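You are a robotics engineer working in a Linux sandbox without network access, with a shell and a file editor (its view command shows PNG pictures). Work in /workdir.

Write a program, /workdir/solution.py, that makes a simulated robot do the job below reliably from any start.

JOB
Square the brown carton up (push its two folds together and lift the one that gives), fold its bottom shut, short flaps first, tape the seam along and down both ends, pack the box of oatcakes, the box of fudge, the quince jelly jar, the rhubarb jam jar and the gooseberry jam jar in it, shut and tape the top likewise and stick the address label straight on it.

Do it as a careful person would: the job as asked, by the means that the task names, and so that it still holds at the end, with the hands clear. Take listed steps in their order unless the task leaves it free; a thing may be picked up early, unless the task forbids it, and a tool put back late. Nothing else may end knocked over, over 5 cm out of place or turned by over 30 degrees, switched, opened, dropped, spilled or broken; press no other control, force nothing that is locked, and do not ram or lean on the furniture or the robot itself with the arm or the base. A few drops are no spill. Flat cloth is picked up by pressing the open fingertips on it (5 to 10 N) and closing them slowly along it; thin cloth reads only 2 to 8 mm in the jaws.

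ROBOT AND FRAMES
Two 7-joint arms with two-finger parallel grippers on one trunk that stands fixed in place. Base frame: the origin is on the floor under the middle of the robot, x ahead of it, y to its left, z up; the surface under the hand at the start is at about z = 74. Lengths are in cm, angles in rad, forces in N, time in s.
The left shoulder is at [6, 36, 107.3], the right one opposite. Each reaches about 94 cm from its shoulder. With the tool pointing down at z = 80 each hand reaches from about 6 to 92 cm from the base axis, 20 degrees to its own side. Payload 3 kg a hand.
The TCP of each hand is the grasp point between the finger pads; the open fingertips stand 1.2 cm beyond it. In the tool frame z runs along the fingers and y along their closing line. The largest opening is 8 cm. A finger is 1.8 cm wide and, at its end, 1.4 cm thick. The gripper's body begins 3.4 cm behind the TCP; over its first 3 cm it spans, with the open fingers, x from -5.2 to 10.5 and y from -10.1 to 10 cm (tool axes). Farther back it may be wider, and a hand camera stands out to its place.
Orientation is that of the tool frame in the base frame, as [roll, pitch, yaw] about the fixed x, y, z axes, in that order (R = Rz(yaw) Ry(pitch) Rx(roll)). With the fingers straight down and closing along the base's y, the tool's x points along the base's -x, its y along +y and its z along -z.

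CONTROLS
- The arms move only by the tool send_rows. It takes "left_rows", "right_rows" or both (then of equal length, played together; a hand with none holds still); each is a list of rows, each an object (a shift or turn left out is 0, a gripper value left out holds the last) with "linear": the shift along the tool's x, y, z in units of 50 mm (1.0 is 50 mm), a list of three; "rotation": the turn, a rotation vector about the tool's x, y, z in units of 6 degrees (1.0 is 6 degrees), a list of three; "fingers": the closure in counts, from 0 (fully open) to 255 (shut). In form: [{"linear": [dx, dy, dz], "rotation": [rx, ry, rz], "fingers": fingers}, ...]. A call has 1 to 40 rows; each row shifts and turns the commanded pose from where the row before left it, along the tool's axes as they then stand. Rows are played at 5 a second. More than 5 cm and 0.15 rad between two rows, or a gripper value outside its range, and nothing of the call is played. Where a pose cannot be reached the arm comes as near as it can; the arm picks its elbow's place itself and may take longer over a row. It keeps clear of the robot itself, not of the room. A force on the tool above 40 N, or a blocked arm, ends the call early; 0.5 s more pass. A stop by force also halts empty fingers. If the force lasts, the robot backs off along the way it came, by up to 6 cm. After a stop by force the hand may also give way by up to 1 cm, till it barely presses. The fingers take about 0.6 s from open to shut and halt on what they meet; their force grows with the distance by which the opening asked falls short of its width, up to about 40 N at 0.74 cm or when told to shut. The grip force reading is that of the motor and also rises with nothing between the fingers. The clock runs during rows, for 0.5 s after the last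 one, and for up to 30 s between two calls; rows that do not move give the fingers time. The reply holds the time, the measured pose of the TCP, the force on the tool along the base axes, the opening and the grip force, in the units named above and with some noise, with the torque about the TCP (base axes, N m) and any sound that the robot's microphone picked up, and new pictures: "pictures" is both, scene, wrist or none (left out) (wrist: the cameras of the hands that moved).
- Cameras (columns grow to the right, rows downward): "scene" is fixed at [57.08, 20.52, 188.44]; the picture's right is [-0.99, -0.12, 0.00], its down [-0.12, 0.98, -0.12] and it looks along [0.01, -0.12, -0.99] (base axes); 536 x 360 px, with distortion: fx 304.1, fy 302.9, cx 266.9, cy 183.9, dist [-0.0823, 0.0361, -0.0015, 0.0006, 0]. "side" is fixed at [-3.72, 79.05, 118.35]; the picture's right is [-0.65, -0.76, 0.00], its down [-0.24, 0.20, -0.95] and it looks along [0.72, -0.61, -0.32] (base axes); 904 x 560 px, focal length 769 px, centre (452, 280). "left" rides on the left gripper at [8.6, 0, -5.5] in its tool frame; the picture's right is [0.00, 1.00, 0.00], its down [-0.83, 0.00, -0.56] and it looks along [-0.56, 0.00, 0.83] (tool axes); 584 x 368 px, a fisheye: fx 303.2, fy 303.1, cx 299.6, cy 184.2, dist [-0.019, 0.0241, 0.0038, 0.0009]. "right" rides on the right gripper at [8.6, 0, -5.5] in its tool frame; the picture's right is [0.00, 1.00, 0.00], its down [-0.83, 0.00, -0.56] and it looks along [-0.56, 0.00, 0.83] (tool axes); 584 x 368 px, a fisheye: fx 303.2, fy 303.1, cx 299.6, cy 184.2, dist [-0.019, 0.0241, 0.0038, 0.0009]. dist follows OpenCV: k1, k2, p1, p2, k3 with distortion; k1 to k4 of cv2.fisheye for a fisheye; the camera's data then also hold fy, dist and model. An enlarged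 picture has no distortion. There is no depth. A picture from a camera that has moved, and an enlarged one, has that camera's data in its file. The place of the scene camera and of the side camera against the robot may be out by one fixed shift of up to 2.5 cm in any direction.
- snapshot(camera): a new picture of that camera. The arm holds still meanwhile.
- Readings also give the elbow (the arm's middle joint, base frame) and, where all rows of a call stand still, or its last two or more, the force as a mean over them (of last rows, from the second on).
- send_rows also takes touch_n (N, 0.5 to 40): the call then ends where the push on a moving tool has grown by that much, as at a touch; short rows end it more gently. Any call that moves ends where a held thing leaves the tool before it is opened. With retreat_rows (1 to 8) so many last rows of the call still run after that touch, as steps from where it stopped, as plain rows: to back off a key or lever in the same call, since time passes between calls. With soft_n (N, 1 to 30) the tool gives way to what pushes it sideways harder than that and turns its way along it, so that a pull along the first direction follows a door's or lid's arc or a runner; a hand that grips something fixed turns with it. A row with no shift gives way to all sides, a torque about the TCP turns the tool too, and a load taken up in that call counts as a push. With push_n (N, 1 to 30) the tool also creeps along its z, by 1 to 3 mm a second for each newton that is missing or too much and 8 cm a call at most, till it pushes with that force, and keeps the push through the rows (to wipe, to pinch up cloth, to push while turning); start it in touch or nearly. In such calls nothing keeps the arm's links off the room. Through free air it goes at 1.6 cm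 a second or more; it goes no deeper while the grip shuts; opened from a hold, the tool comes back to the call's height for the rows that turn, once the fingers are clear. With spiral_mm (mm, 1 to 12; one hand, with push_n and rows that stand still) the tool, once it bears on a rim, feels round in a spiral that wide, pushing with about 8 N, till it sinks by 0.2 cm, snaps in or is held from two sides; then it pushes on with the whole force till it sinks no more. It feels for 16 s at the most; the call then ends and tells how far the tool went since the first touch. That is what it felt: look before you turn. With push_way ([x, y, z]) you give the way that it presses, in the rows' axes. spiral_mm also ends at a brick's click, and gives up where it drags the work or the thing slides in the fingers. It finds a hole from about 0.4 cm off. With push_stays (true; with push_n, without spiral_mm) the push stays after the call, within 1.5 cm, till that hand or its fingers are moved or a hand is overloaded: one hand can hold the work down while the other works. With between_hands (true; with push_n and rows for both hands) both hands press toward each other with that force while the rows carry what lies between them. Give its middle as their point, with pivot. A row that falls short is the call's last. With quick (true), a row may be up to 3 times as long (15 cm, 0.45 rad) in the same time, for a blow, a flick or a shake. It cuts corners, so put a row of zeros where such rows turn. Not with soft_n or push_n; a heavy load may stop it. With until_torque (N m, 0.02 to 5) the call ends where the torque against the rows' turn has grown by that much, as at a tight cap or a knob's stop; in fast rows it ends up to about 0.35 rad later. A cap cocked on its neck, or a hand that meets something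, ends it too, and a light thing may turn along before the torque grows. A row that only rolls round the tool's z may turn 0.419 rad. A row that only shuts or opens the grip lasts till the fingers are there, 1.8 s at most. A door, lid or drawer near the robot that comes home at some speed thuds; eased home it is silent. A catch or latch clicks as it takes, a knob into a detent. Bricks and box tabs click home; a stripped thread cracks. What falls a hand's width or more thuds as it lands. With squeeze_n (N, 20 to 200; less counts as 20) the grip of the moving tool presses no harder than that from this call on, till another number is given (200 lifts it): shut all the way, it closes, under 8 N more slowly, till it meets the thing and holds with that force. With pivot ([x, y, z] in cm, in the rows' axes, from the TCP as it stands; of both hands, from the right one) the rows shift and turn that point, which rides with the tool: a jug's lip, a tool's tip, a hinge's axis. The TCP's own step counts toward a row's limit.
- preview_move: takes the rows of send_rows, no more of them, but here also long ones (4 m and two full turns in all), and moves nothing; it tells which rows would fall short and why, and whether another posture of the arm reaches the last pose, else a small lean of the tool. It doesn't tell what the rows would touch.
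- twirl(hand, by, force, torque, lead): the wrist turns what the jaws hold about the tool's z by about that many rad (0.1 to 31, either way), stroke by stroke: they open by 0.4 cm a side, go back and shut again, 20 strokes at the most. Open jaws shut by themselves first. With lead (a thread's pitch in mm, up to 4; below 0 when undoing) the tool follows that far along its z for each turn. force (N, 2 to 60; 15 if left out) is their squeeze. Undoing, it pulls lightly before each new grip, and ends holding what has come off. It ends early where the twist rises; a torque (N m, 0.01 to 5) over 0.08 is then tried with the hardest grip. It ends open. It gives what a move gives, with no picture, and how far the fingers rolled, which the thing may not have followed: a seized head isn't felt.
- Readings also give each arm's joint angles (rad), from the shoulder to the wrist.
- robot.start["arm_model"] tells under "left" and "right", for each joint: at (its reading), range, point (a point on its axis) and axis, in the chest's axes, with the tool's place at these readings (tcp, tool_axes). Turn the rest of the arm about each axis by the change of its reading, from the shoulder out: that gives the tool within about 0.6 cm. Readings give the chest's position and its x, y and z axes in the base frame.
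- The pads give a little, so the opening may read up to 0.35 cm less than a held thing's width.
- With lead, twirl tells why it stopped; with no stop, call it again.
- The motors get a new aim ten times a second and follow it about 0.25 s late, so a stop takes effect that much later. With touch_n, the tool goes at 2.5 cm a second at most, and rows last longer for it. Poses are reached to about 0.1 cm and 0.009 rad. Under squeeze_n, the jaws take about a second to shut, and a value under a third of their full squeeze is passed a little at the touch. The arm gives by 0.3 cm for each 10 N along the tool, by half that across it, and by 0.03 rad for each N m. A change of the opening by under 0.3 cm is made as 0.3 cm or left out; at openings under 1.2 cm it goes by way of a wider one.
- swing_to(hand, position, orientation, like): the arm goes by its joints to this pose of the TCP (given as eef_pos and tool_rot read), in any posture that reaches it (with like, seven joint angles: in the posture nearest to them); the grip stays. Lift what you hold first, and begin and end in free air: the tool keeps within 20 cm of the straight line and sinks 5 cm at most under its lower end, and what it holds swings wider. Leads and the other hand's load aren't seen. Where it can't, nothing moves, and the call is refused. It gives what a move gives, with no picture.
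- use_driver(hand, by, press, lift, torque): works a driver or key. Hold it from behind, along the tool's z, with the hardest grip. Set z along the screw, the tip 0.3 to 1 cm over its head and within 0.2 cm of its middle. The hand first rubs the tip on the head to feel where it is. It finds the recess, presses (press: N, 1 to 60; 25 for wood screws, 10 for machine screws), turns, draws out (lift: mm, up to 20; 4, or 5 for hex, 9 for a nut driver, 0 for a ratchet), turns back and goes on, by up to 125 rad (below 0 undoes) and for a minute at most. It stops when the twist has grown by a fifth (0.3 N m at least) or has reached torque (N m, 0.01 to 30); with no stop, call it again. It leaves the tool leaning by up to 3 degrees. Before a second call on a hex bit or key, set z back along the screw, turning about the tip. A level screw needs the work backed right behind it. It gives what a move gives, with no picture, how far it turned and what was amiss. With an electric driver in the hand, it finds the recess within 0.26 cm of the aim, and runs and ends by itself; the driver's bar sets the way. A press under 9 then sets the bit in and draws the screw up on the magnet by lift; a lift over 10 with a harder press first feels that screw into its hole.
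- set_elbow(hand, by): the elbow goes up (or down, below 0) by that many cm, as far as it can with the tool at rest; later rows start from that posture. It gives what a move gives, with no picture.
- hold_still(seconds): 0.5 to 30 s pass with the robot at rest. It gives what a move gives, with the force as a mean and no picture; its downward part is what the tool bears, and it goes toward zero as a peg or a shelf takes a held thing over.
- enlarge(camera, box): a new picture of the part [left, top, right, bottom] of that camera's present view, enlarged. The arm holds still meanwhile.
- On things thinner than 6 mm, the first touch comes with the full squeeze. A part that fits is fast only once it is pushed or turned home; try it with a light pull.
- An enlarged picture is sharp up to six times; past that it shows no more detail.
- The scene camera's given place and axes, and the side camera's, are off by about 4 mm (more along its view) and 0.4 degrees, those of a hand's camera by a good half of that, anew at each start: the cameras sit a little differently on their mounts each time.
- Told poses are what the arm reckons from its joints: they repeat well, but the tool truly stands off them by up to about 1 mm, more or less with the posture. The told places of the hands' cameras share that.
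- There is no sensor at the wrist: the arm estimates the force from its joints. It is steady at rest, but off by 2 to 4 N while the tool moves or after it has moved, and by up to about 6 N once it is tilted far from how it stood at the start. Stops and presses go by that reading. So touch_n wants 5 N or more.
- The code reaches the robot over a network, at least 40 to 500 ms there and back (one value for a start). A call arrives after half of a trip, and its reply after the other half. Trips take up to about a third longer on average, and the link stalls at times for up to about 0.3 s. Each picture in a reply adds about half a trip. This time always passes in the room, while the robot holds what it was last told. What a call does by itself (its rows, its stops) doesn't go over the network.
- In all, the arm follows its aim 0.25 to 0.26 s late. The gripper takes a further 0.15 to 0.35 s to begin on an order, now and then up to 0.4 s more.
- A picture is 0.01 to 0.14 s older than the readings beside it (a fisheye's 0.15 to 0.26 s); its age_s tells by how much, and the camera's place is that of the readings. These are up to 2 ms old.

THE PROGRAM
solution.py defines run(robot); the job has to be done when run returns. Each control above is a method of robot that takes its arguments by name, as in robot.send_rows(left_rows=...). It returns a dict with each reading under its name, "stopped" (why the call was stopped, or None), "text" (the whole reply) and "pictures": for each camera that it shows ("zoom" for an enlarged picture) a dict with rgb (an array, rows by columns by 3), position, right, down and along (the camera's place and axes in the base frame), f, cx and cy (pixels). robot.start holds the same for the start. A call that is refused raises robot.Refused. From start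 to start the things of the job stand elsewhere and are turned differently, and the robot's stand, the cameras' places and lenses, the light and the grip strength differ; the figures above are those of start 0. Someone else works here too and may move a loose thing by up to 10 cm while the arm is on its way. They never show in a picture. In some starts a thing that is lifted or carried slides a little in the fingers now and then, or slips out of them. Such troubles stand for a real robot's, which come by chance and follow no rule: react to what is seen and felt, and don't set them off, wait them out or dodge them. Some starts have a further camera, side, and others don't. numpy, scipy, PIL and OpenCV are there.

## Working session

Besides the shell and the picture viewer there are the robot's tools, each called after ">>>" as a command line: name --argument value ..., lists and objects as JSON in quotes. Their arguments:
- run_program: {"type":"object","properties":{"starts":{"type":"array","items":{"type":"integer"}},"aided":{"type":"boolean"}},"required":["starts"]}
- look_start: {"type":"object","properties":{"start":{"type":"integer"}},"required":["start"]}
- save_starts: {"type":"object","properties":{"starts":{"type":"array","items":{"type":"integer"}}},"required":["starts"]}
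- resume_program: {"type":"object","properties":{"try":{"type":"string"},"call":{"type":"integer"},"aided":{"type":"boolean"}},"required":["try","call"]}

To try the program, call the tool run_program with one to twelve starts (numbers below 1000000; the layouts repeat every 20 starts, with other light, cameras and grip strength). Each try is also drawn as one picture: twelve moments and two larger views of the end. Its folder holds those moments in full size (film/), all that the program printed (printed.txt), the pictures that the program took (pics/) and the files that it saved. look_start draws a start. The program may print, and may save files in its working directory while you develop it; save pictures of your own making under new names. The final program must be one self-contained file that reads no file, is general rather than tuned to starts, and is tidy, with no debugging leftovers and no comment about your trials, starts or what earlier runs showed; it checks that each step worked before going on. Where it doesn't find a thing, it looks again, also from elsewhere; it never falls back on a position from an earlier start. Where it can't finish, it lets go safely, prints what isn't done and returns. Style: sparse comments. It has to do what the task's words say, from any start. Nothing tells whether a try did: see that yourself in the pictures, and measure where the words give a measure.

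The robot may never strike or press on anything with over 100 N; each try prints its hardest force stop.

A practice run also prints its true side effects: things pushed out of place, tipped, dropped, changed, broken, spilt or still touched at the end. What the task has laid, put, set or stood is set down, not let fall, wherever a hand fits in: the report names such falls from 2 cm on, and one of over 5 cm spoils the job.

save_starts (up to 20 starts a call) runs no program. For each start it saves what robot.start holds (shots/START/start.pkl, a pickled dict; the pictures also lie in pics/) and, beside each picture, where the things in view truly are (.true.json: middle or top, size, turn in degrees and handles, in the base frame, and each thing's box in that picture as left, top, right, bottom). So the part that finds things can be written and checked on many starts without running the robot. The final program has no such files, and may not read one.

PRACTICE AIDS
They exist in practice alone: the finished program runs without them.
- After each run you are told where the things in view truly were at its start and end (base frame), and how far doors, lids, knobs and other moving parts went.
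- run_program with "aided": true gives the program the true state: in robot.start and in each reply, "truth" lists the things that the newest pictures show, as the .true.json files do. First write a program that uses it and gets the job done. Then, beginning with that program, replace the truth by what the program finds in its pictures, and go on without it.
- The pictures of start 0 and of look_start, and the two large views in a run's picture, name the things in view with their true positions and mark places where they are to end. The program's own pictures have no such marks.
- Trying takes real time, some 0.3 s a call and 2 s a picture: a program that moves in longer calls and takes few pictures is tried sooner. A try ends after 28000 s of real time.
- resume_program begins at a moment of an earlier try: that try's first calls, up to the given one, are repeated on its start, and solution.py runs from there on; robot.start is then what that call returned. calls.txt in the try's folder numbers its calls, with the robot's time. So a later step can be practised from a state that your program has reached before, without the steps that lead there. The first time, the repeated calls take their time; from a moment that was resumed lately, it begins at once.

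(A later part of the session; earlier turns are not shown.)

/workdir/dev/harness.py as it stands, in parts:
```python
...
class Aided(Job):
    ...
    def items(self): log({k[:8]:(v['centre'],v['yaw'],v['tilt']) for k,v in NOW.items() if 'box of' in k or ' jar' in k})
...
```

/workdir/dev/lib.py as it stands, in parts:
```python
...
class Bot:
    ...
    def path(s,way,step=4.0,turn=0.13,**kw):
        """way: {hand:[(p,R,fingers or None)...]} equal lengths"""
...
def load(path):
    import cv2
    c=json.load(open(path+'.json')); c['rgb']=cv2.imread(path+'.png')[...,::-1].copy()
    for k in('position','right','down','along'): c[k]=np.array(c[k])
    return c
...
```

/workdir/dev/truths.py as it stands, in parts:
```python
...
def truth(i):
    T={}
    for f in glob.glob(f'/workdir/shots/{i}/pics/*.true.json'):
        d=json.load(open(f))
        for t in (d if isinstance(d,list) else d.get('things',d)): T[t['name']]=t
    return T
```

```bash
cd /workdir; cat src/sight.py; cat dev/harness.py dev/build.py
```

```text
# The table as a map with cells of half a centimetre.
CELL = 0.5
MAP = np.stack(np.meshgrid(np.arange(15, 110, CELL), np.arange(-85, 85, CELL), [0.0], indexing="ij"), -1)[:, :, 0]


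def ramp(value, start, end):
    return np.clip((value - start) / (end - start), 0, 1)


def blur(image, sigma):
    return cv2.GaussianBlur(image.astype(np.float32), (0, 0), sigma)


class View:
    """A hand camera's picture without distortion, its colours taken relative to the table's."""
    LENS = np.array([[290.0, 0, 400], [0, 290.0, 230], [0, 0, 1]])

    def __init__(self, picture, cast=(0.0, 0.0), fingers=False):
        self.eye = vec(*picture["position"])
        self.axes = np.array([picture[k] for k in ("right", "down", "along")], float)
        lens = np.array([[picture["f"], 0, picture["cx"]], [0, picture.get("fy", picture["f"]), picture["cy"]], [0, 0, 1]])
        model = cv2.fisheye if picture.get("model") == "fisheye" else cv2
        maps = model.initUndistortRectifyMap(lens, vec(*picture.get("dist", [0] * 4)), np.eye(3), self.LENS,
                                             (800, 430 if fingers else 315), cv2.CV_32FC1)
        rgb = picture["rgb"].astype(np.float32)
        self.known = cv2.remap(np.ones(rgb.shape[:2], np.float32), *maps, cv2.INTER_LINEAR) > 0.99
        r, g, b = np.log(cv2.remap(blur(rgb, 0.7), *maps, cv2.INTER_LINEAR, borderMode=cv2.BORDER_REPLICATE) + 6).transpose(2, 0, 1)
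        self.warm, self.green, self.light = r - b - cast[0], g - (r + b) / 2 - cast[1], (r + g + b) / 3

    def project(self, points):
        seen = (points - self.eye) @ (self.LENS @ self.axes).T
        return np.clip(seen[..., :2] / np.maximum(seen[..., 2:], 1e-3), -3000, 3000)

    def ground(self, layer, height):
        """The layer as it would lie on the map at that height; NaN where it is not seen."""
        at = self.project(MAP + Z * height).astype(np.float32)
        layer = np.where(self.known, blur(layer, 1), np.nan).astype(np.float32)
        return cv2.remap(layer, at[..., 0], at[..., 1], cv2.INTER_NEAREST, borderValue=np.nan)

    def outline(self, solids):
        """Mask of the convex solids and the part of the picture that it covers."""
        at = self.project(solids)
        size = self.known.shape[::-1]
        low = np.clip(at.min((0, 1)) - 8, 0, np.subtract(size, 1)).astype(int)
        high = np.clip(at.max((0, 1)) + 9, low + 1, size).astype(int)
        mask = np.zeros((high - low)[::-1], np.uint8)
        for corners in ((at - low) * 16).astype(np.int32):
            cv2.fillConvexPoly(mask, cv2.convexHull(corners), 1, cv2.LINE_8, 4)
        return mask, (slice(low[1], high[1]), slice(low[0], high[0]))

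    # How much each pixel looks like a material, from 0 to 1.

    def hue(self, angle, spread, least, full):
        warm = self.warm - 0.15
        off = np.abs(wrap(np.degrees(np.arctan2(self.green, warm)) - angle))
        return ramp(off, spread * 1.3, spread * 0.7) * ramp(np.hypot(warm, self.green), least, full)

    def table(self):
        return ramp(np.hypot(self.warm, self.green * 2), 0.12, 0.06)

    def card(self):
        return ramp(self.warm, 0.12, 0.5) * ramp(np.abs(self.green - 0.07 * self.warm), 0.13, 0.06)

    def red(self):
        return self.hue(-24, 12, 0.2, 0.7)

    def deep_red(self):
        return self.red() * ramp(self.warm - 0.62 * cv2.dilate(self.warm * self.red(), np.ones((15, 15))), 0, 0.3)

    def gold(self):
        return self.hue(19, 7.5, 0.1, 0.3)

    def leaf(self):
        return ramp(self.green - 0.4 * np.abs(self.warm), 0.06, 0.2)

    def purple(self):
        return self.hue(-123, 30, 0.15, 0.4)

    def blue(self):
        return self.hue(182, 20, 0.3, 0.55)

    def paper(self):
        light = cv2.morphologyEx(self.light, cv2.MORPH_CLOSE, np.ones((7, 7)))
        brightest = cv2.dilate(blur(light, 2), np.ones((41, 41)))
        return ramp(light - brightest, -0.55, -0.15) * ramp(np.hypot(self.warm - 0.15, self.green), 0.4, 0.25)


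def overlay(views, colour, height):
    """The mean of what the views show at each cell of the map."""
    layers = np.array([v.ground(colour(v), height) for v in views])
    return np.nansum(layers, 0) / np.maximum(np.isfinite(layers).sum(0), 1)


def table_cast(picture):
    """The table is the bluest large surface in front of the robot."""
    view = View(picture)
    area = (MAP[..., 0] > 45) & (MAP[..., 0] < 72) & (np.abs(MAP[..., 1]) < 55)
    colours = np.array([view.ground(layer, TABLE)[area] for layer in (view.warm, view.green)]).T
    colours = colours[np.isfinite(colours[:, 0])]
    low, high = np.percentile(colours[:, 0], [8, 28])
    return np.median(colours[(colours[:, 0] >= low) & (colours[:, 0] <= high)], 0)


def table_edge(views):
    share = overlay(views, View.table, TABLE)[:, np.abs(MAP[0, :, 1]) < 50].mean(1)
    rise = [share[i:i + 6].mean() - share[max(i - 6, 0):i].mean() - 0.5 * share[:i].mean() for i in range(1, 100)]
    return MAP[1 + int(np.argmax(rise)), 0, 0]


# Shapes are arrays of convex solids, each given by its corners.

def block(low, high):
    return np.array([[(x, y, z) for x in (low[0], high[0]) for y in (low[1], high[1]) for z in (low[2], high[2])]], float)


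def drum(radius, bottom, top, x=0.0, y=0.0):
    return np.array([[vec(x, y, z) + way(a) * radius for a in range(0, 360, 20) for z in (bottom, top)]])


def join(*shapes):
    most = max(s.shape[1] for s in shapes)
    return np.concatenate([s[:, np.arange(most) % s.shape[1]] for s in shapes])


def posed(shape, x, y, heading, z=0.0):
    c, s = cos(heading), sin(heading)
    return shape @ np.array([[c, s, 0], [-s, c, 0], [0, 0, 1]]) + (x, y, z)


def carton_shape(corner, upper, lower):
    """The standing carton about its middle; upper and lower are the angles of the flaps: far, left, near, right."""
    slant = way(corner) * 7
    corners = [X * 10 - slant, X * 10 + slant, slant - X * 10, -slant - X * 10]
    plates = []
    for i in range(4):
        a, b = corners[i], corners[(i + 1) % 4]
        run = (b - a) / (20 if i % 2 else 14)
        out = vec(run[1], -run[0], 0)
        plates.append((a - Z * 4.8, b - a, Z * 9.6, out * 0.35))
        for up, angle in ((Z, upper[i]), (-Z, lower[i])):
            plates.append((a + run * 0.25 + up * (4.8 if i % 2 else 4.45), b - a - run * 0.5,
                           (up * cos(angle) - out * sin(angle)) * 7, (out * cos(angle) + up * sin(angle)) * 0.35))
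    return np.c_[np.ones(8), block((0, 0, 0), (1, 1, 1))[0]] @ np.array(plates)


STRAIGHT, CLOSED = (0,) * 4, (90,) * 4


def lying_shape(corner):
    """The open carton on its long wall, its openings along x."""
    return carton_shape(corner, STRAIGHT, STRAIGHT) @ np.array([-Y, Z, -X]) + Z * (TABLE + 0.35 + 7 * sin(corner))


class Fit:
    """The values for which a shape's outline best matches a colour in the views."""

    def __init__(self, views, colour, shape, guesses, steps, scales=(0, 5, 2)):
        self.views, self.shape = views, shape
        self.colours = [colour(v).astype(np.float32) for v in views]
        self.values = None
        for scale in scales:
            if scale:
                layers = [self.contrast(v, c, scale) for v, c in zip(views, self.colours)]
            else:
                layers = [(c - 0.2 - 0.8 * v.table() * (1 - c)) * v.known for v, c in zip(views, self.colours)]
            if self.values is None:
                self.values = vec(*max(guesses, key=lambda guess: self.score(layers, guess)))
            self.climb(layers, vec(*steps) * (0.25 + scale / 8 if scale else 1), 4 if scale == scales[-1] else 2)
        self.measure()

    @staticmethod
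    def contrast(view, colour, scale):
        weight = view.known.astype(np.float32)
        return (colour - blur(colour * weight, scale) / np.maximum(blur(weight, scale), 1e-3)) * weight

    def score(self, layers, values):
        solids = self.shape(*values)
        outlines = [view.outline(solids) for view in self.views]
        return sum(float((layer[part] * mask).sum()) for layer, (mask, part) in zip(layers, outlines))

    def climb(self, layers, steps, halvings):
        best = self.score(layers, self.values)
        for _ in range(halvings):
            for _ in range(12):
                before = best
                for change in np.r_[np.diag(steps)[steps > 0], -np.diag(steps)[steps > 0]]:
                    score = self.score(layers, self.values + change)
                    if score > best:
                        best, self.values = score, self.values + change
                if best == before:
                    break
            steps = steps / 2

    def measure(self):
        """Shares of the colour within and around the outline, and of bare table within it."""
        sums = np.zeros(5)
        for view, colour in zip(self.views, self.colours):
            mask, part = view.outline(self.shape(*self.values))
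            inner = cv2.erode(mask, np.ones((3, 3))) * view.known[part]
            rim = (cv2.dilate(mask, np.ones((15, 15))) - cv2.dilate(mask, np.ones((5, 5)))) * view.known[part]
            sums += [inner.sum(), rim.sum(), (colour[part] * inner).sum(), (colour[part] * rim).sum(), (view.table()[part] * inner).sum()]
        self.pixels = sums[0]
        self.inside, self.around, self.bare = sums[2:] / np.maximum(sums[[0, 1, 0]], 1)


def within(point, reach):
    return np.linalg.norm(MAP[..., :2] - point[:2], axis=-1) < reach


def seek(layer, size, allowed, fit, good):
    """Try the fit where patches of that size stand out on the map; None if it is nowhere good."""
    patch, surround = (cv2.blur(layer.astype(np.float32), (int(s / CELL) | 1,) * 2) for s in (size, 2.2 * size))
    merit = np.where(allowed, blur(patch - 0.7 * surround, 1), 0)
    for _ in range(3):
        if merit.max() < 0.1:
            break
        spot = MAP[np.unravel_index(np.argmax(merit), merit.shape)]
        found = fit(*spot[:2])
        if good(found):
            return found
        merit[within(spot, size)] = 0
    return None


def find_flat(views, allowed):
    flat = lying_shape(2)

    def fit(x, y):
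        guesses = [(x, y + dy, a) for dy in (-6, -3, 0, 3, 6) for a in range(-40, 41, 10)]
        return Fit(views, View.card, lambda *pose: posed(flat, *pose), guesses, (1.5, 1.5, 5))
    layer = overlay(views, lambda v: v.card() * ramp(v.warm, 0.76, 0.68), TABLE + 0.8)
    return seek(layer, 22, allowed, fit, lambda f: f.inside > 0.9 and f.around < 0.35)


# The tape gun's red hub and handle, about the middle of the roll.
GUN = join(drum(3.7, 5.1, 5.4), block((-19, -3.75, 1.15), (-5.8, -1.65, 4.65)))


def find_gun(views, allowed):
    def fit(x, y):
        guesses = [(x, y, a) for a in range(-180, 180, 6)]
        return Fit(views, View.red, lambda *pose: posed(GUN, *pose, TABLE), guesses, (0.8, 0.8, 3))
    return seek(overlay(views, View.red, TABLE + 5.3), 6.5, allowed, fit, lambda f: f.inside > 0.8 and f.around < 0.15)


LABEL, LABEL_HEIGHT = block((-5.7, -3.8, 0), (5.7, 3.8, 0)), 81.5


def find_label(views, allowed):
    def fit(x, y):
        guesses = [(x + dx, y, a) for dx in (-2, -1, 0, 1, 2) for a in range(-45, 46, 9)]
        return Fit(views, View.paper, lambda *pose: posed(LABEL, *pose, LABEL_HEIGHT), guesses, (0.8, 0.8, 4), (10, 5, 2))
    light = overlay(views, lambda v: v.light, LABEL_HEIGHT)
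    standing_out = ramp(light - cv2.morphologyEx(light, cv2.MORPH_OPEN, np.ones((21, 21))), 0.2, 0.9)
    layer = standing_out * overlay(views, View.paper, LABEL_HEIGHT)
    return seek(layer, 8, allowed, fit, lambda f: f.inside > 0.75 and f.around < 0.35)


class Item:
    """A box, known by the colour around its top, or a jar, known by its lid."""

    def __init__(self, name, tint, height, length=None):
        self.name, self.tint, self.height, self.length = name, tint, height, length
        self.pose = None

    def shape(self, extent):
        """The extent is how far the colour shows down a box's sides, or out to a lid's rim."""
        if self.length:
            return block((-self.length / 2, -2, self.height - np.clip(extent, 1.5, self.height)), (self.length / 2, 2, self.height))
        return drum(extent, self.height - 0.8, self.height)

    def colour(self, view):
        colour = cv2.morphologyEx(self.tint(view).astype(np.float32), cv2.MORPH_OPEN, np.ones((3, 3)))
        if self.length:
            size = int(min(1500 / (view.eye[2] - 80), 120)) | 1
            joined = cv2.morphologyEx(((colour > 0.5) & view.known).astype(np.uint8), cv2.MORPH_CLOSE, np.ones((size, size)))
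            for contour in cv2.findContours(joined, cv2.RETR_EXTERNAL, cv2.CHAIN_APPROX_SIMPLE)[0]:
                cv2.fillConvexPoly(colour, cv2.convexHull(contour), 1.0)
        return colour

    def find(self, views, allowed, floor=74.4):
        def fit(x, y):
            turns = range(0, 180, 12) if self.length else [0]
            guesses = [(x + dx, y + dy, a, extent) for dx in (-1, 0, 1) for dy in (-1, 0, 1) for a in turns
                       for extent in ((2, 4, 5.5) if self.length else (1.9,))]
            return Fit(views, self.colour, lambda x, y, heading, extent: posed(self.shape(extent), x, y, heading, floor),
                       guesses, (0.6, 0.6, 5, 1) if self.length else (0.6, 0.6, 0, 0.1), (8, 4, 2))
        return seek(overlay(views, self.colour, floor + self.height - 0.5), 5 if self.length else 3.5, allowed, fit,
                    lambda f: f.inside > 0.75 and f.around < 0.3 and (self.length or 1.4 < f.values[3] < 2.4))


def the_items():
    return [Item("box of oatcakes", View.blue, 6.0, 10.0), Item("box of fudge", View.purple, 5.5, 7.5),
            Item("quince jelly jar", View.gold, 6.2), Item("rhubarb jam jar", View.deep_red, 6.2),
            Item("gooseberry jam jar", View.leaf, 6.2)]


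def footprint(solids, margin=0.0):
    cells = np.zeros(MAP.shape[:2], np.uint8)
    for corners in ((solids[..., :2] - MAP[0, 0, :2]) / CELL * 16).astype(np.int32):
        cv2.fillConvexPoly(cells, cv2.convexHull(corners[:, ::-1].copy()), 1, cv2.LINE_8, 4)
    return distances(cells) <= margin


def distances(cells):
    return cv2.distanceTransform((cells == 0).astype(np.uint8), cv2.DIST_L2, cv2.DIST_MASK_PRECISE) * CELL


def lookup(layer, points):
    at = np.clip(np.round((points[..., :2] - MAP[0, 0, :2]) / CELL).astype(int), 0, np.subtract(MAP.shape[:2], 1))
    return layer[at[..., 0], at[..., 1]]


def occupied(views, edge, carton):
    """Cells where no view shows the table or the flat carton, and those of them that show neither wood nor tape gun."""
    def shows(colour):
        return np.nan_to_num([v.ground(colour(v), TABLE) for v in views]).max(0) > 0.5

    def solid(cells):
        return cv2.morphologyEx(cells.astype(np.uint8), cv2.MORPH_OPEN, np.ones((3, 3))) > 0
    taken = solid(~shows(View.table) & (MAP[..., 0] > edge + 1) & ~footprint(carton, 1.0))
    return taken, solid(taken & ~shows(lambda v: ramp(v.warm, 0.3, 0.4)))
import re,sys,os,pickle,traceback,time
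np.set_printoptions(precision=2,suppress=True,linewidth=170)
LOG=open('log.txt','w',buffering=1)
def log(*a): print(*a,file=LOG)
START=int(os.getcwd().split('start')[-1].split('_')[0]) if 'start' in os.getcwd() else 0
MODELS=pickle.load(open('/workdir/shots/%d/start.pkl'%(START%20),'rb'))['arm_model']
TRUTH={}; NOW={}; VERBOSE=[True]
def _truth(r):
    if r.get('truth'):
        NOW.clear(); NOW.update({t['name']:t for t in r['truth']}); TRUTH.update(NOW)
def words(r): return [l[:150] for l in r.get('text','').split('\n') if l and not l.startswith(('left_','right_','chest','time_s','truth','stops so','right joints','left joints'))]
def tstr():
    c=NOW.get('brown carton',{})
    return '%s %s/%s '%(c.get('centre'),c.get('yaw'),c.get('tilt'))+' '.join('%s=%.0f'%(''.join(w[0] for w in n.split()[2:4]).replace('bw','Bw'),t['now']) for n,t in sorted(NOW.items()) if 'now' in t)
_note=Arms.note; LAST={}; NCALL=[0]
def note(self,r):
    old=self.state; _note(self,r); _truth(r); NCALL[0]+=1
    f=[x for x in traceback.extract_stack()[:-1] if x.name not in ('move','go','grip','swing','note','<lambda>')][-1]
    s='%s:%d t=%.0f'%(f.name,f.lineno,r['time_s'])
    for h in SIDE:
        if np.abs(vec(*r[h+'_eef_pos'])-old[h+"_eef_pos"]).max()>.15 or abs(r[h+'_width']-old[h+'_width'])>.1:
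            q=vec(*r[h+'_joint angles']); ch=self.chains[h]; m=np.minimum(q-ch.low,ch.high-q)
            s+=' %s%s F%s w%.1f'%(h[0].upper(),np.round(r[h+'_eef_pos'],1),np.round(r[h+'_ft_force']).astype(int),r[h+'_width'])+(' j%d:%.2f'%(m.argmin()+1,m.min()) if m.min()<.12 else '')+(' q3=%.1f'%q[2] if abs(q[2])>1 else '')
    t=re.sub(r" (bb|fb|lb|rb)=90| Bw=93| [lr]w=87| ..=-?[01]\b","",tstr()) if NOW else ""
    if t!=LAST.get('t'): s+=' | '+t; LAST['t']=t
    s=re.sub(r" (bb|fb|lb|rb)=90| Bw=93| [lr]w=87","",s)
    if VERBOSE[0] or words(r): log(s,*words(r))
    return r
Arms.note=note
def zoom(robot,c,p,size):
    import json
    cam=json.load(open('/workdir/shots/%d/pics/000_%s.json'%(START%20,c))); H,W=cv2.imread('/workdir/shots/%d/pics/000_%s.png'%(START%20,c)).shape[:2]
    d=vec(*p)-cam['position']; z=d@cam['along']; u=cam['cx']+cam['f']*(d@cam['right'])/z; v=cam['cy']+cam['f']*(d@cam['down'])/z; r=cam['f']*size/z/2
    _truth(robot.enlarge(camera=c,box=[int(b) for b in (max(0,u-r*W/H),max(0,v-r),min(W,u+r*W/H),min(H,v+r))]))
def run(robot):
    _truth(robot.start)
    try: trial(robot)
    except Exception as e: log('FAILED',traceback.format_exc()[-700:])
class Aided(Job):
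    def see_gun(self):
        t=TRUTH.get('red tape gun') or dict(centre=[57.4,-34.2,0],yaw=0); return vec(*t['centre'][:2],74),t['yaw']
    def see_item(self,name):
        t=TRUTH[name]; log(name,t['centre'],t['size'],t['yaw'])
        return vec(*t['centre']),(None if 'jar' in name else t['yaw']+(90 if t['size'][0]<t['size'][1] else 0))
    def truth_carton(self,snap=True):
        if snap: _truth(self.arms.robot.snapshot(camera='scene'))
        t=TRUTH['brown carton']; self.heading=wrap(t['yaw'],180); p=vec(*t['centre'][:2],0)
        front=rot(Z,t['yaw'])@X
        c=[p+self.left*7.17*s for s in (1,-1)]; self.centre=min(c,key=lambda q:np.linalg.norm(q-self.centre))
        log('carton',self.centre,self.heading,NOW.get('brown carton inside',{}).get('top'))
    def items(self): log({k[:8]:(v['centre'],v['yaw'],v['tilt']) for k,v in NOW.items() if 'box of' in k or ' jar' in k})
def cam_pose(target,dist,along,up):
    a=unit(along); Rt=frame(a,up)@frame(vec(-0.56,0,0.83),X).T
    return target-a*dist-Rt@vec(8.6,0,-5.5),Rt,None
SHOTS=[]
def keep(tag,cam,r,**extra):
    _truth(r); pic=dict(r['pictures'][cam if cam in r['pictures'] else 'zoom']); pic['rgb']=cv2.imencode('.png',pic['rgb'])[1]
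    pickle.dump(dict(tag=tag,cam=cam,pic=pic,now=dict(NOW),all=dict(TRUTH),**extra),open('shot_%03d_%s_%s.pkl'%(len(SHOTS),tag,cam),'wb')); SHOTS.append(tag)
import sys,os
# usage: build.py [tail]   -> solution.py
parts=[open('/workdir/src/%s.py'%n).read().rstrip()+'\n' for n in ('core','sight','job') if os.path.exists('/workdir/src/%s.py'%n)]
s='\n\n'.join(parts)
if len(sys.argv)>1: s+='\n\n'+open('/workdir/dev/harness.py').read()+'\n'+open(sys.argv[1]).read()
open('/workdir/solution.py','w').write(s)
compile(s,'solution.py','exec')
```

```bash
cd /workdir; cat dev/log.sh dev/mont.py dev/shots.py dev/vis.py dev/kin.py dev/truths.py
```

```text
#!/bin/bash
d=$(ls -d /workdir/runs/* | sort -t/ -k4 -n | tail -1); cat $d/log.txt | cut -c1-${1:-220}
import sys,cv2,numpy as np,glob,os
# usage: mont.py run cols height pattern...
run=sorted(glob.glob('/workdir/runs/%s*'%sys.argv[1]))[-1] if sys.argv[1]!='L' else sorted(glob.glob('/workdir/runs/*'),key=lambda p:int(os.path.basename(p).split('_')[0]))[-1]
cols=int(sys.argv[2]); H=int(sys.argv[3]); fs=[]
for p in sys.argv[4:]: fs+=sorted(glob.glob(run+'/'+(p if '/' in p else 'pics/'+p)+'*.png'))
fs=[f for f in fs if not os.path.basename(f).startswith('000_') or 'film' in f or any(a.startswith('000') for a in sys.argv[4:])]
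ims=[]
for f in fs:
    i=cv2.imread(f); i=cv2.resize(i,(int(i.shape[1]*H/i.shape[0]),H),interpolation=cv2.INTER_AREA)
    cv2.putText(i,os.path.basename(f)[:-4],(4,14),0,0.5,(0,255,255),1); ims.append(i)
rows=[np.hstack(ims[k:k+cols]) for k in range(0,len(ims),cols)]
W=max(r.shape[1] for r in rows)
cv2.imwrite('/tmp/m.png',np.vstack([np.pad(r,((0,0),(0,W-r.shape[1]),(0,0))) for r in rows])); print(run,len(fs))
import pickle,glob,cv2,numpy as np,os
def shot(f):
    d=pickle.load(open(f,'rb')); d['pic']['rgb']=cv2.imdecode(d['pic']['rgb'],1); d['file']=f; return d
def shots(run,pat): return [shot(f) for f in sorted(glob.glob('/workdir/runs/%s*/shot_*%s*.pkl'%(run,pat)))]
def sheet(ims,cols,H=None,names=None):
    if os.path.exists('/tmp/m.png'): os.remove('/tmp/m.png')
    out=[]
    for k,i in enumerate(ims):
        if i.ndim==2: i=cv2.cvtColor(np.clip(i,0,255).astype(np.uint8),cv2.COLOR_GRAY2RGB)
        i=cv2.cvtColor(np.ascontiguousarray(i),cv2.COLOR_RGB2BGR)
        if H: i=cv2.resize(i,(int(i.shape[1]*H/i.shape[0]),H),interpolation=cv2.INTER_AREA)
        if names: cv2.putText(i,str(names[k]),(4,14),0,0.5,(0,255,255),1)
        out.append(i)
    rows=[np.hstack(out[k:k+cols]) for k in range(0,len(out),cols)]; W=max(r.shape[1] for r in rows)
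    cv2.imwrite('/tmp/m.png',np.vstack([np.pad(r,((0,0),(0,W-r.shape[1]),(0,0))) for r in rows]))
def name(d): return d['file'].split('/')[-2][4:].replace('start','')+' '+d['tag']
import sys,time; sys.path.insert(0,'/workdir/dev')
from shots import *
exec(open('/workdir/src/core.py').read()); exec(open('/workdir/src/sight.py').read())
np.set_printoptions(precision=2,suppress=True,linewidth=190)
def rgb_of(pic,v):
    K=np.array([[pic['f'],0,pic['cx']],[0,pic['fy'],pic['cy']],[0,0,1]])
    return cv2.remap(pic['rgb'],*cv2.fisheye.initUndistortRectifyMap(K,np.array(pic['dist']),np.eye(3),v.LENS,v.known.shape[::-1],cv2.CV_32FC1),cv2.INTER_LINEAR)
def draw(im,v,solids,col=(0,255,0)):
    m,part=v.outline(solids); e=(cv2.dilate(m,np.ones((3,3)))-m)>0; im[part][e]=col; return im
def bystart(run,pat=''):
    D={}
    for s in shots(run,pat): D.setdefault(int(name(s).split()[0]),[]).append(s)
    return D
import sys,pickle
exec(open('/workdir/src/core.py').read())
np.set_printoptions(precision=2,suppress=True,linewidth=170)
D=pickle.load(open('/workdir/shots/0/start.pkl','rb'))
CH={h:Chain(D['arm_model'][h],vec(*D['chest position'])) for h in SIDE}
def plain(ch,p,R,q):
    for i in range(25):
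        pp,r,pts,js=ch.forward(q); e=np.r_[(p-pp)/30,rotvec(R@r.T)]
        J=np.r_[np.cross(js,pp-pts).T/30,js.T]; q=np.clip(q+J.T@np.linalg.solve(J@J.T+1e-3*np.eye(6),e),ch.low,ch.high)
    return q,np.abs(e).max()
def track(h,poses,tag=''):
    ch=CH[h]; q=ch.posture(*poses[0][:2]); worst=(9,0,q); p0,r0=poses[0][:2]
    for w in poses[1:]:
        p,R=w[:2]
        for t in (.25,.5,.75,1):
            q,e=plain(ch,p0+(p-p0)*t,r0@Rotation.from_rotvec(rotvec(r0.T@R)*t).as_matrix(),q)
            m=np.minimum(q-ch.low,ch.high-q)
            if m.min()-10*e<worst[0]-10*worst[1]: worst=(m.min(),e,q,m.argmin()+1)
        p0,r0=p,R
    print(tag,'margin %.2f j%d err %.3f'%(worst[0],worst[3],worst[1]),'last',q)
import json,glob,pickle,numpy as np
def truth(i):
    T={}
    for f in glob.glob(f'/workdir/shots/{i}/pics/*.true.json'):
        d=json.load(open(f))
        for t in (d if isinstance(d,list) else d.get('things',d)): T[t['name']]=t
    return T
```

View /workdir/start0/pics/000_side.png

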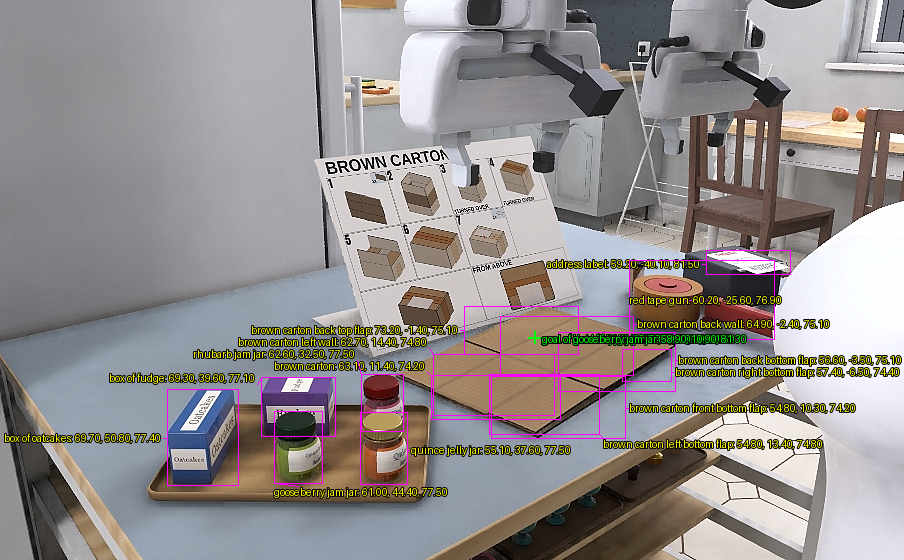

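```bash
cd /workdir; python3 - <<'E'
import sys; sys.path.insert(0,'dev')
from truths import *
T=truth(10)
for k,v in T.items(): print(k,{a:b for a,b in v.items() if a not in('name','box')})
E
ls runs | tail -15; sed -n '/def pick/,/def pack/p' dev/job_ctx3.py
```

```text
brown carton {'centre': [50.5, -1.3, 74.2], 'size': [20.0, 9.6, 0.4], 'yaw': -94.0, 'tilt': 0, 'foot_top_z': [74.0, 74.3]}
box of oatcakes {'centre': [65.4, 41.2, 77.4], 'size': [10.0, 4.0, 6.0], 'yaw': -73.0, 'tilt': 0, 'foot_top_z': [74.4, 80.4]}
brown carton inside {'top': [46.3, -1.0, 81.3], 'size': [18.8, 12.8], 'yaw': -94.0}
box of fudge {'centre': [59.1, 31.9, 77.1], 'size': [4.0, 7.5, 5.5], 'yaw': -73.0, 'tilt': 0, 'foot_top_z': [74.4, 79.9]}
quince jelly jar {'centre': [46.0, 37.8, 77.5], 'size': [4.8, 4.8, 6.2], 'yaw': -73.0, 'tilt': 0, 'foot_top_z': [74.4, 80.6]}
rhubarb jam jar {'centre': [49.7, 29.5, 77.5], 'size': [4.8, 4.8, 6.2], 'yaw': -73.0, 'tilt': 0, 'foot_top_z': [74.4, 80.6]}
gooseberry jam jar {'centre': [54.6, 40.5, 77.5], 'size': [4.8, 4.8, 6.2], 'yaw': -73.0, 'tilt': 0, 'foot_top_z': [74.4, 80.6]}
address label {'centre': [55.2, -48.4, 81.5], 'size': [7.6, 11.4, 0.0], 'yaw': -92.0, 'tilt': 0, 'foot_top_z': [81.4, 81.6]}
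preserves tray {'centre': [56.4, 36.4, 74.5], 'size': [19.0, 28.0, 1.1], 'yaw': -73.0, 'tilt': 0, 'foot_top_z': [74.0, 75.1]}
brown carton left bottom flap {'centre': [42.7, 2.3, 74.8], 'handles': [[39.8, 0.3, 74.9]], 'moves': 'turns', 'axis': [-0.07, -1.0, 0.03], 'pivot': [46.3, 2.0, 74.8], 'now': 0.0, 'shut_open': [90.0, 0.0]}
brown carton front bottom flap {'centre': [42.1, -0.7, 74.2], 'handles': [[39.6, 2.7, 74.2]], 'moves': 'turns', 'axis': [0.07, 1.0, 0.0], 'pivot': [45.7, -0.9, 74.2], 'now': 0.0, 'shut_open': [90.0, 0.0]}
brown carton back bottom flap {'centre': [41.1, -14.6, 75.1], 'handles': [[38.1, -17.7, 75.1]], 'moves': 'turns', 'axis': [-0.07, -1.0, 0.0], 'pivot': [44.6, -14.9, 75.1], 'now': 0.0, 'shut_open': [90.0, 0.0]}
brown carton left wall {'centre': [50.7, 1.7, 74.8], 'moves': 'turns', 'axis': [-1.0, 0.07, 0.0], 'pivot': [50.2, -5.3, 74.9], 'now': 2.0, 'shut_open': [90.0, 0.0]}
brown carton back wall {'centre': [49.5, -15.2, 75.1], 'moves': 'turns', 'axis': [-1.0, 0.07, 0.0], 'pivot': [48.7, -25.2, 74.9], 'now': 178.0, 'shut_open': [90.0, 0.0]}
brown carton right bottom flap {'centre': [41.3, -17.7, 74.4], 'handles': [[38.7, -15.2, 74.3]], 'moves': 'turns', 'axis': [0.07, 1.0, -0.03], 'pivot': [44.8, -17.9, 74.4], 'now': -0.0, 'shut_open': [90.0, 0.0]}
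brown carton left top flap {'centre': [58.6, 1.1, 74.8], 'handles': [[61.4, 1.0, 74.8]], 'moves': 'turns', 'axis': [0.07, 1.0, -0.03], 'pivot': [55.1, 1.4, 74.8], 'now': 0.0, 'shut_open': [90.0, 0.0]}
051_start10
052_start10
053_start10
054_start20
054_start21
054_start22
054_start23
054_start24
054_start27
054_start31
054_start33
054_start34
054_start35
054_start38
054_start39
```

```bash
cd /workdir; python3 - <<'E'
import sys; sys.path.insert(0,'dev')
from truths import *
for i in (0,10):
  T=truth(i)
  for k,v in T.items():
    if not k.startswith('brown') and 'jar' not in k and 'box of' not in k or 'goal' in k: print(i,k,{a:b for a,b in v.items() if a not in('name','box')})
E
ls runs/00[1-3]*/pics | head -40; grep -n "def " dev/job_ctx3.py
```

```text
0 address label {'centre': [59.2, -40.1, 81.5], 'size': [7.6, 11.4, 0.0], 'yaw': -104.0, 'tilt': 0, 'foot_top_z': [81.4, 81.6]}
0 red tape gun {'centre': [60.2, -25.6, 76.9], 'size': [30.7, 12.5, 5.8], 'yaw': 0.0, 'tilt': 0, 'foot_top_z': [74.0, 79.8], 'handles': [[50.8, -27.2, 76.9]]}
10 address label {'centre': [55.2, -48.4, 81.5], 'size': [7.6, 11.4, 0.0], 'yaw': -92.0, 'tilt': 0, 'foot_top_z': [81.4, 81.6]}
10 preserves tray {'centre': [56.4, 36.4, 74.5], 'size': [19.0, 28.0, 1.1], 'yaw': -73.0, 'tilt': 0, 'foot_top_z': [74.0, 75.1]}
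runs/002_start0/pics:
000_left.json
000_left.png
000_right.json
000_right.png
000_scene.json
000_scene.png
000_side.json
000_side.png
001_zoom.json
001_zoom.png
002_zoom.json
002_zoom.png
003_zoom.json
003_zoom.png
004_zoom.json
004_zoom.png

runs/003_start0/pics:
000_left.json
000_left.png
000_right.json
000_right.png
000_scene.json
000_scene.png
000_side.json
000_side.png
001_right.json
001_right.png
002_right.json
002_right.png
002_scene.json
002_scene.png
003_zoom.json
003_zoom.png
004_right.json
004_right.png
005_zoom.json
005_zoom.png
006_right.json
18:    def __init__(self, robot, models):
25:    def along(self):
29:    def left(self):
32:    def at(self, x, y, z):
35:    def out(self, hand):
38:    def ready_pose(self, hand, height=112.0):
41:    def ready(self, *hands):
48:    def both(self, pose, values, **options):
54:    def flap_axes(out, angle):
58:    def edge_press(self, hinge, out, angle, tilt, depth, axes=None, opening=4.2):
68:    def face_push(self, hinge, out, angle, tilt):
72:    def crease_short_flaps(self, level):
79:            def press(angle, depth):
85:    def fold_long_flaps(self, level, splayed):
90:        def fold(hand, angles):
96:        def begin(hand, last):
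107:        def pin(x, y, height, heading, tilt=45):
121:    def pin(self, point, heading, tilt, opening):
127:    def take_gun(self):
138:    def return_gun(self):
147:    def tape(self, level):
151:        def gun(x, z, lean, y=0):
154:        def steady(height):
173:    def lay_down(self):
175:        def squeeze(hand, pitch, gap, height):
187:    def stand_upright(self, centre):
190:        def hold(middle, pitch, back=0, opening=None):
207:    def splay(self):
209:        def push(hand, angle, clear=0, rise=0):
217:    def put_in(self, name, x, y, heading, pitch=0.0, offset=0.0):
226:        def hand(point, towards, opening=None):
248:    def pack(self):
258:    def pinch(point, along, pitch, opening=None):
263:    def take_label(self):
268:        def hand(x, z, opening=None, pitch=57):
278:    def stick_label(self):
282:        def hand(angle, pitch, back=0, opening=None):
```

```bash
cd /workdir; python3 dev/mont.py 002 2 420 001_zoom 002_zoom; sed -n 217,256p dev/job_ctx3.py; grep -l goal shots/0/pics/*.json; python3 -c "
import json
d=json.load(open('shots/0/pics/000_side.true.json'))
print([ (t['name']) for t in (d if isinstance(d,list) else d.get('things',d))]); print(type(d), d.keys() if isinstance(d,dict) else '')"
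```

```text
/workdir/runs/002_start0 2
    def put_in(self, name, x, y, heading, pitch=0.0, offset=0.0):
        """Carry an item by its top; the camera ends up towards `heading` of the carton's frame."""
        arms = self.arms
        width, height = ITEMS[name]
        place, turned = self.see_item(name)
        final = self.heading + heading
        middle = min(max(final, 80), 170)
        first = final if turned is None else middle + wrap(turned - middle, 180)

        def hand(point, towards, opening=None):
            return placed(point + way(towards) * offset, leaning(way(towards), pitch), TIP, opening)
        grip = place * vec(1, 1, 0) + Z * (74.4 + height - 2.0)
        arms.swing("left", hand(grip * vec(1, 1, 0) + Z * 100, first))
        arms.go("left", hand(grip + Z * 3.5, first, width + 2), hand(grip, first), step=2.5)
        arms.grip("left", SHUT, squeeze_n=20)
        high = 99 - grip[2]
        turns = np.linspace(first, final, 5)
        path = [grip + Z * high + (self.at(x, y, 99) - grip - Z * high) * t for t in np.linspace(0, 1, 5)]
        arms.go("left", *[hand(p, t) for p, t in zip(path, turns)], step=3, turn=0.14)
        arms.go("left", hand(self.at(x, y, 83), final), step=2.5)
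        arms.go("left", hand(self.at(x, y, 79.5 + 0.035 * abs(pitch)), final), step=0.8)
        arms.grip("left", width + 0.5)
        arms.go("left", hand(self.at(x, y, 82), final), step=1.5)
        if turned is not None:
            arms.go("left", hand(self.at(x, 2.8, 82), final))
            arms.grip("left", 1.3, squeeze_n=200)
            arms.go("left", hand(self.at(x, 2.9, 79.5), final), step=1.0)
            arms.go("left", *[hand(self.at(x, min(2.9, 4.25 - w / 2), 79.5), final, w) for w in np.linspace(1.7, 5.7, 11)], step=0.5)
            arms.go("left", hand(self.at(x, 1.6, 79.5), final, 4), hand(self.at(x, 1.6, 82), final), step=1.5)
        arms.go("left", arms.shifted("left", Z * 16))

    def pack(self):
        self.put_in("box of oatcakes", -4.4, -2.0, 0, 0, 0.4)
        self.put_in("box of fudge", 5.2, -2.0, 180, 0, 1.2)
        self.put_in("quince jelly jar", 5.3, 1.8, 180, 10)
        self.put_in("rhubarb jam jar", 0, 1.8, 180, -8)
        self.put_in("gooseberry jam jar", -5.3, 1.8, 0, 10)

    # The label. It bends at two lines, a third of its length apart.

['brown carton', 'box of oatcakes', 'brown carton inside', 'box of fudge', 'quince jelly jar', 'rhubarb jam jar', 'gooseberry jam jar', 'address label', 'brown carton back bottom flap', 'brown carton right bottom flap', 'brown carton back wall', 'red tape gun', 'brown carton front bottom flap', 'brown carton left bottom flap', 'brown carton back top flap', 'brown carton left wall']
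<class 'dict'> dict_keys(['time_s', 'things'])
```

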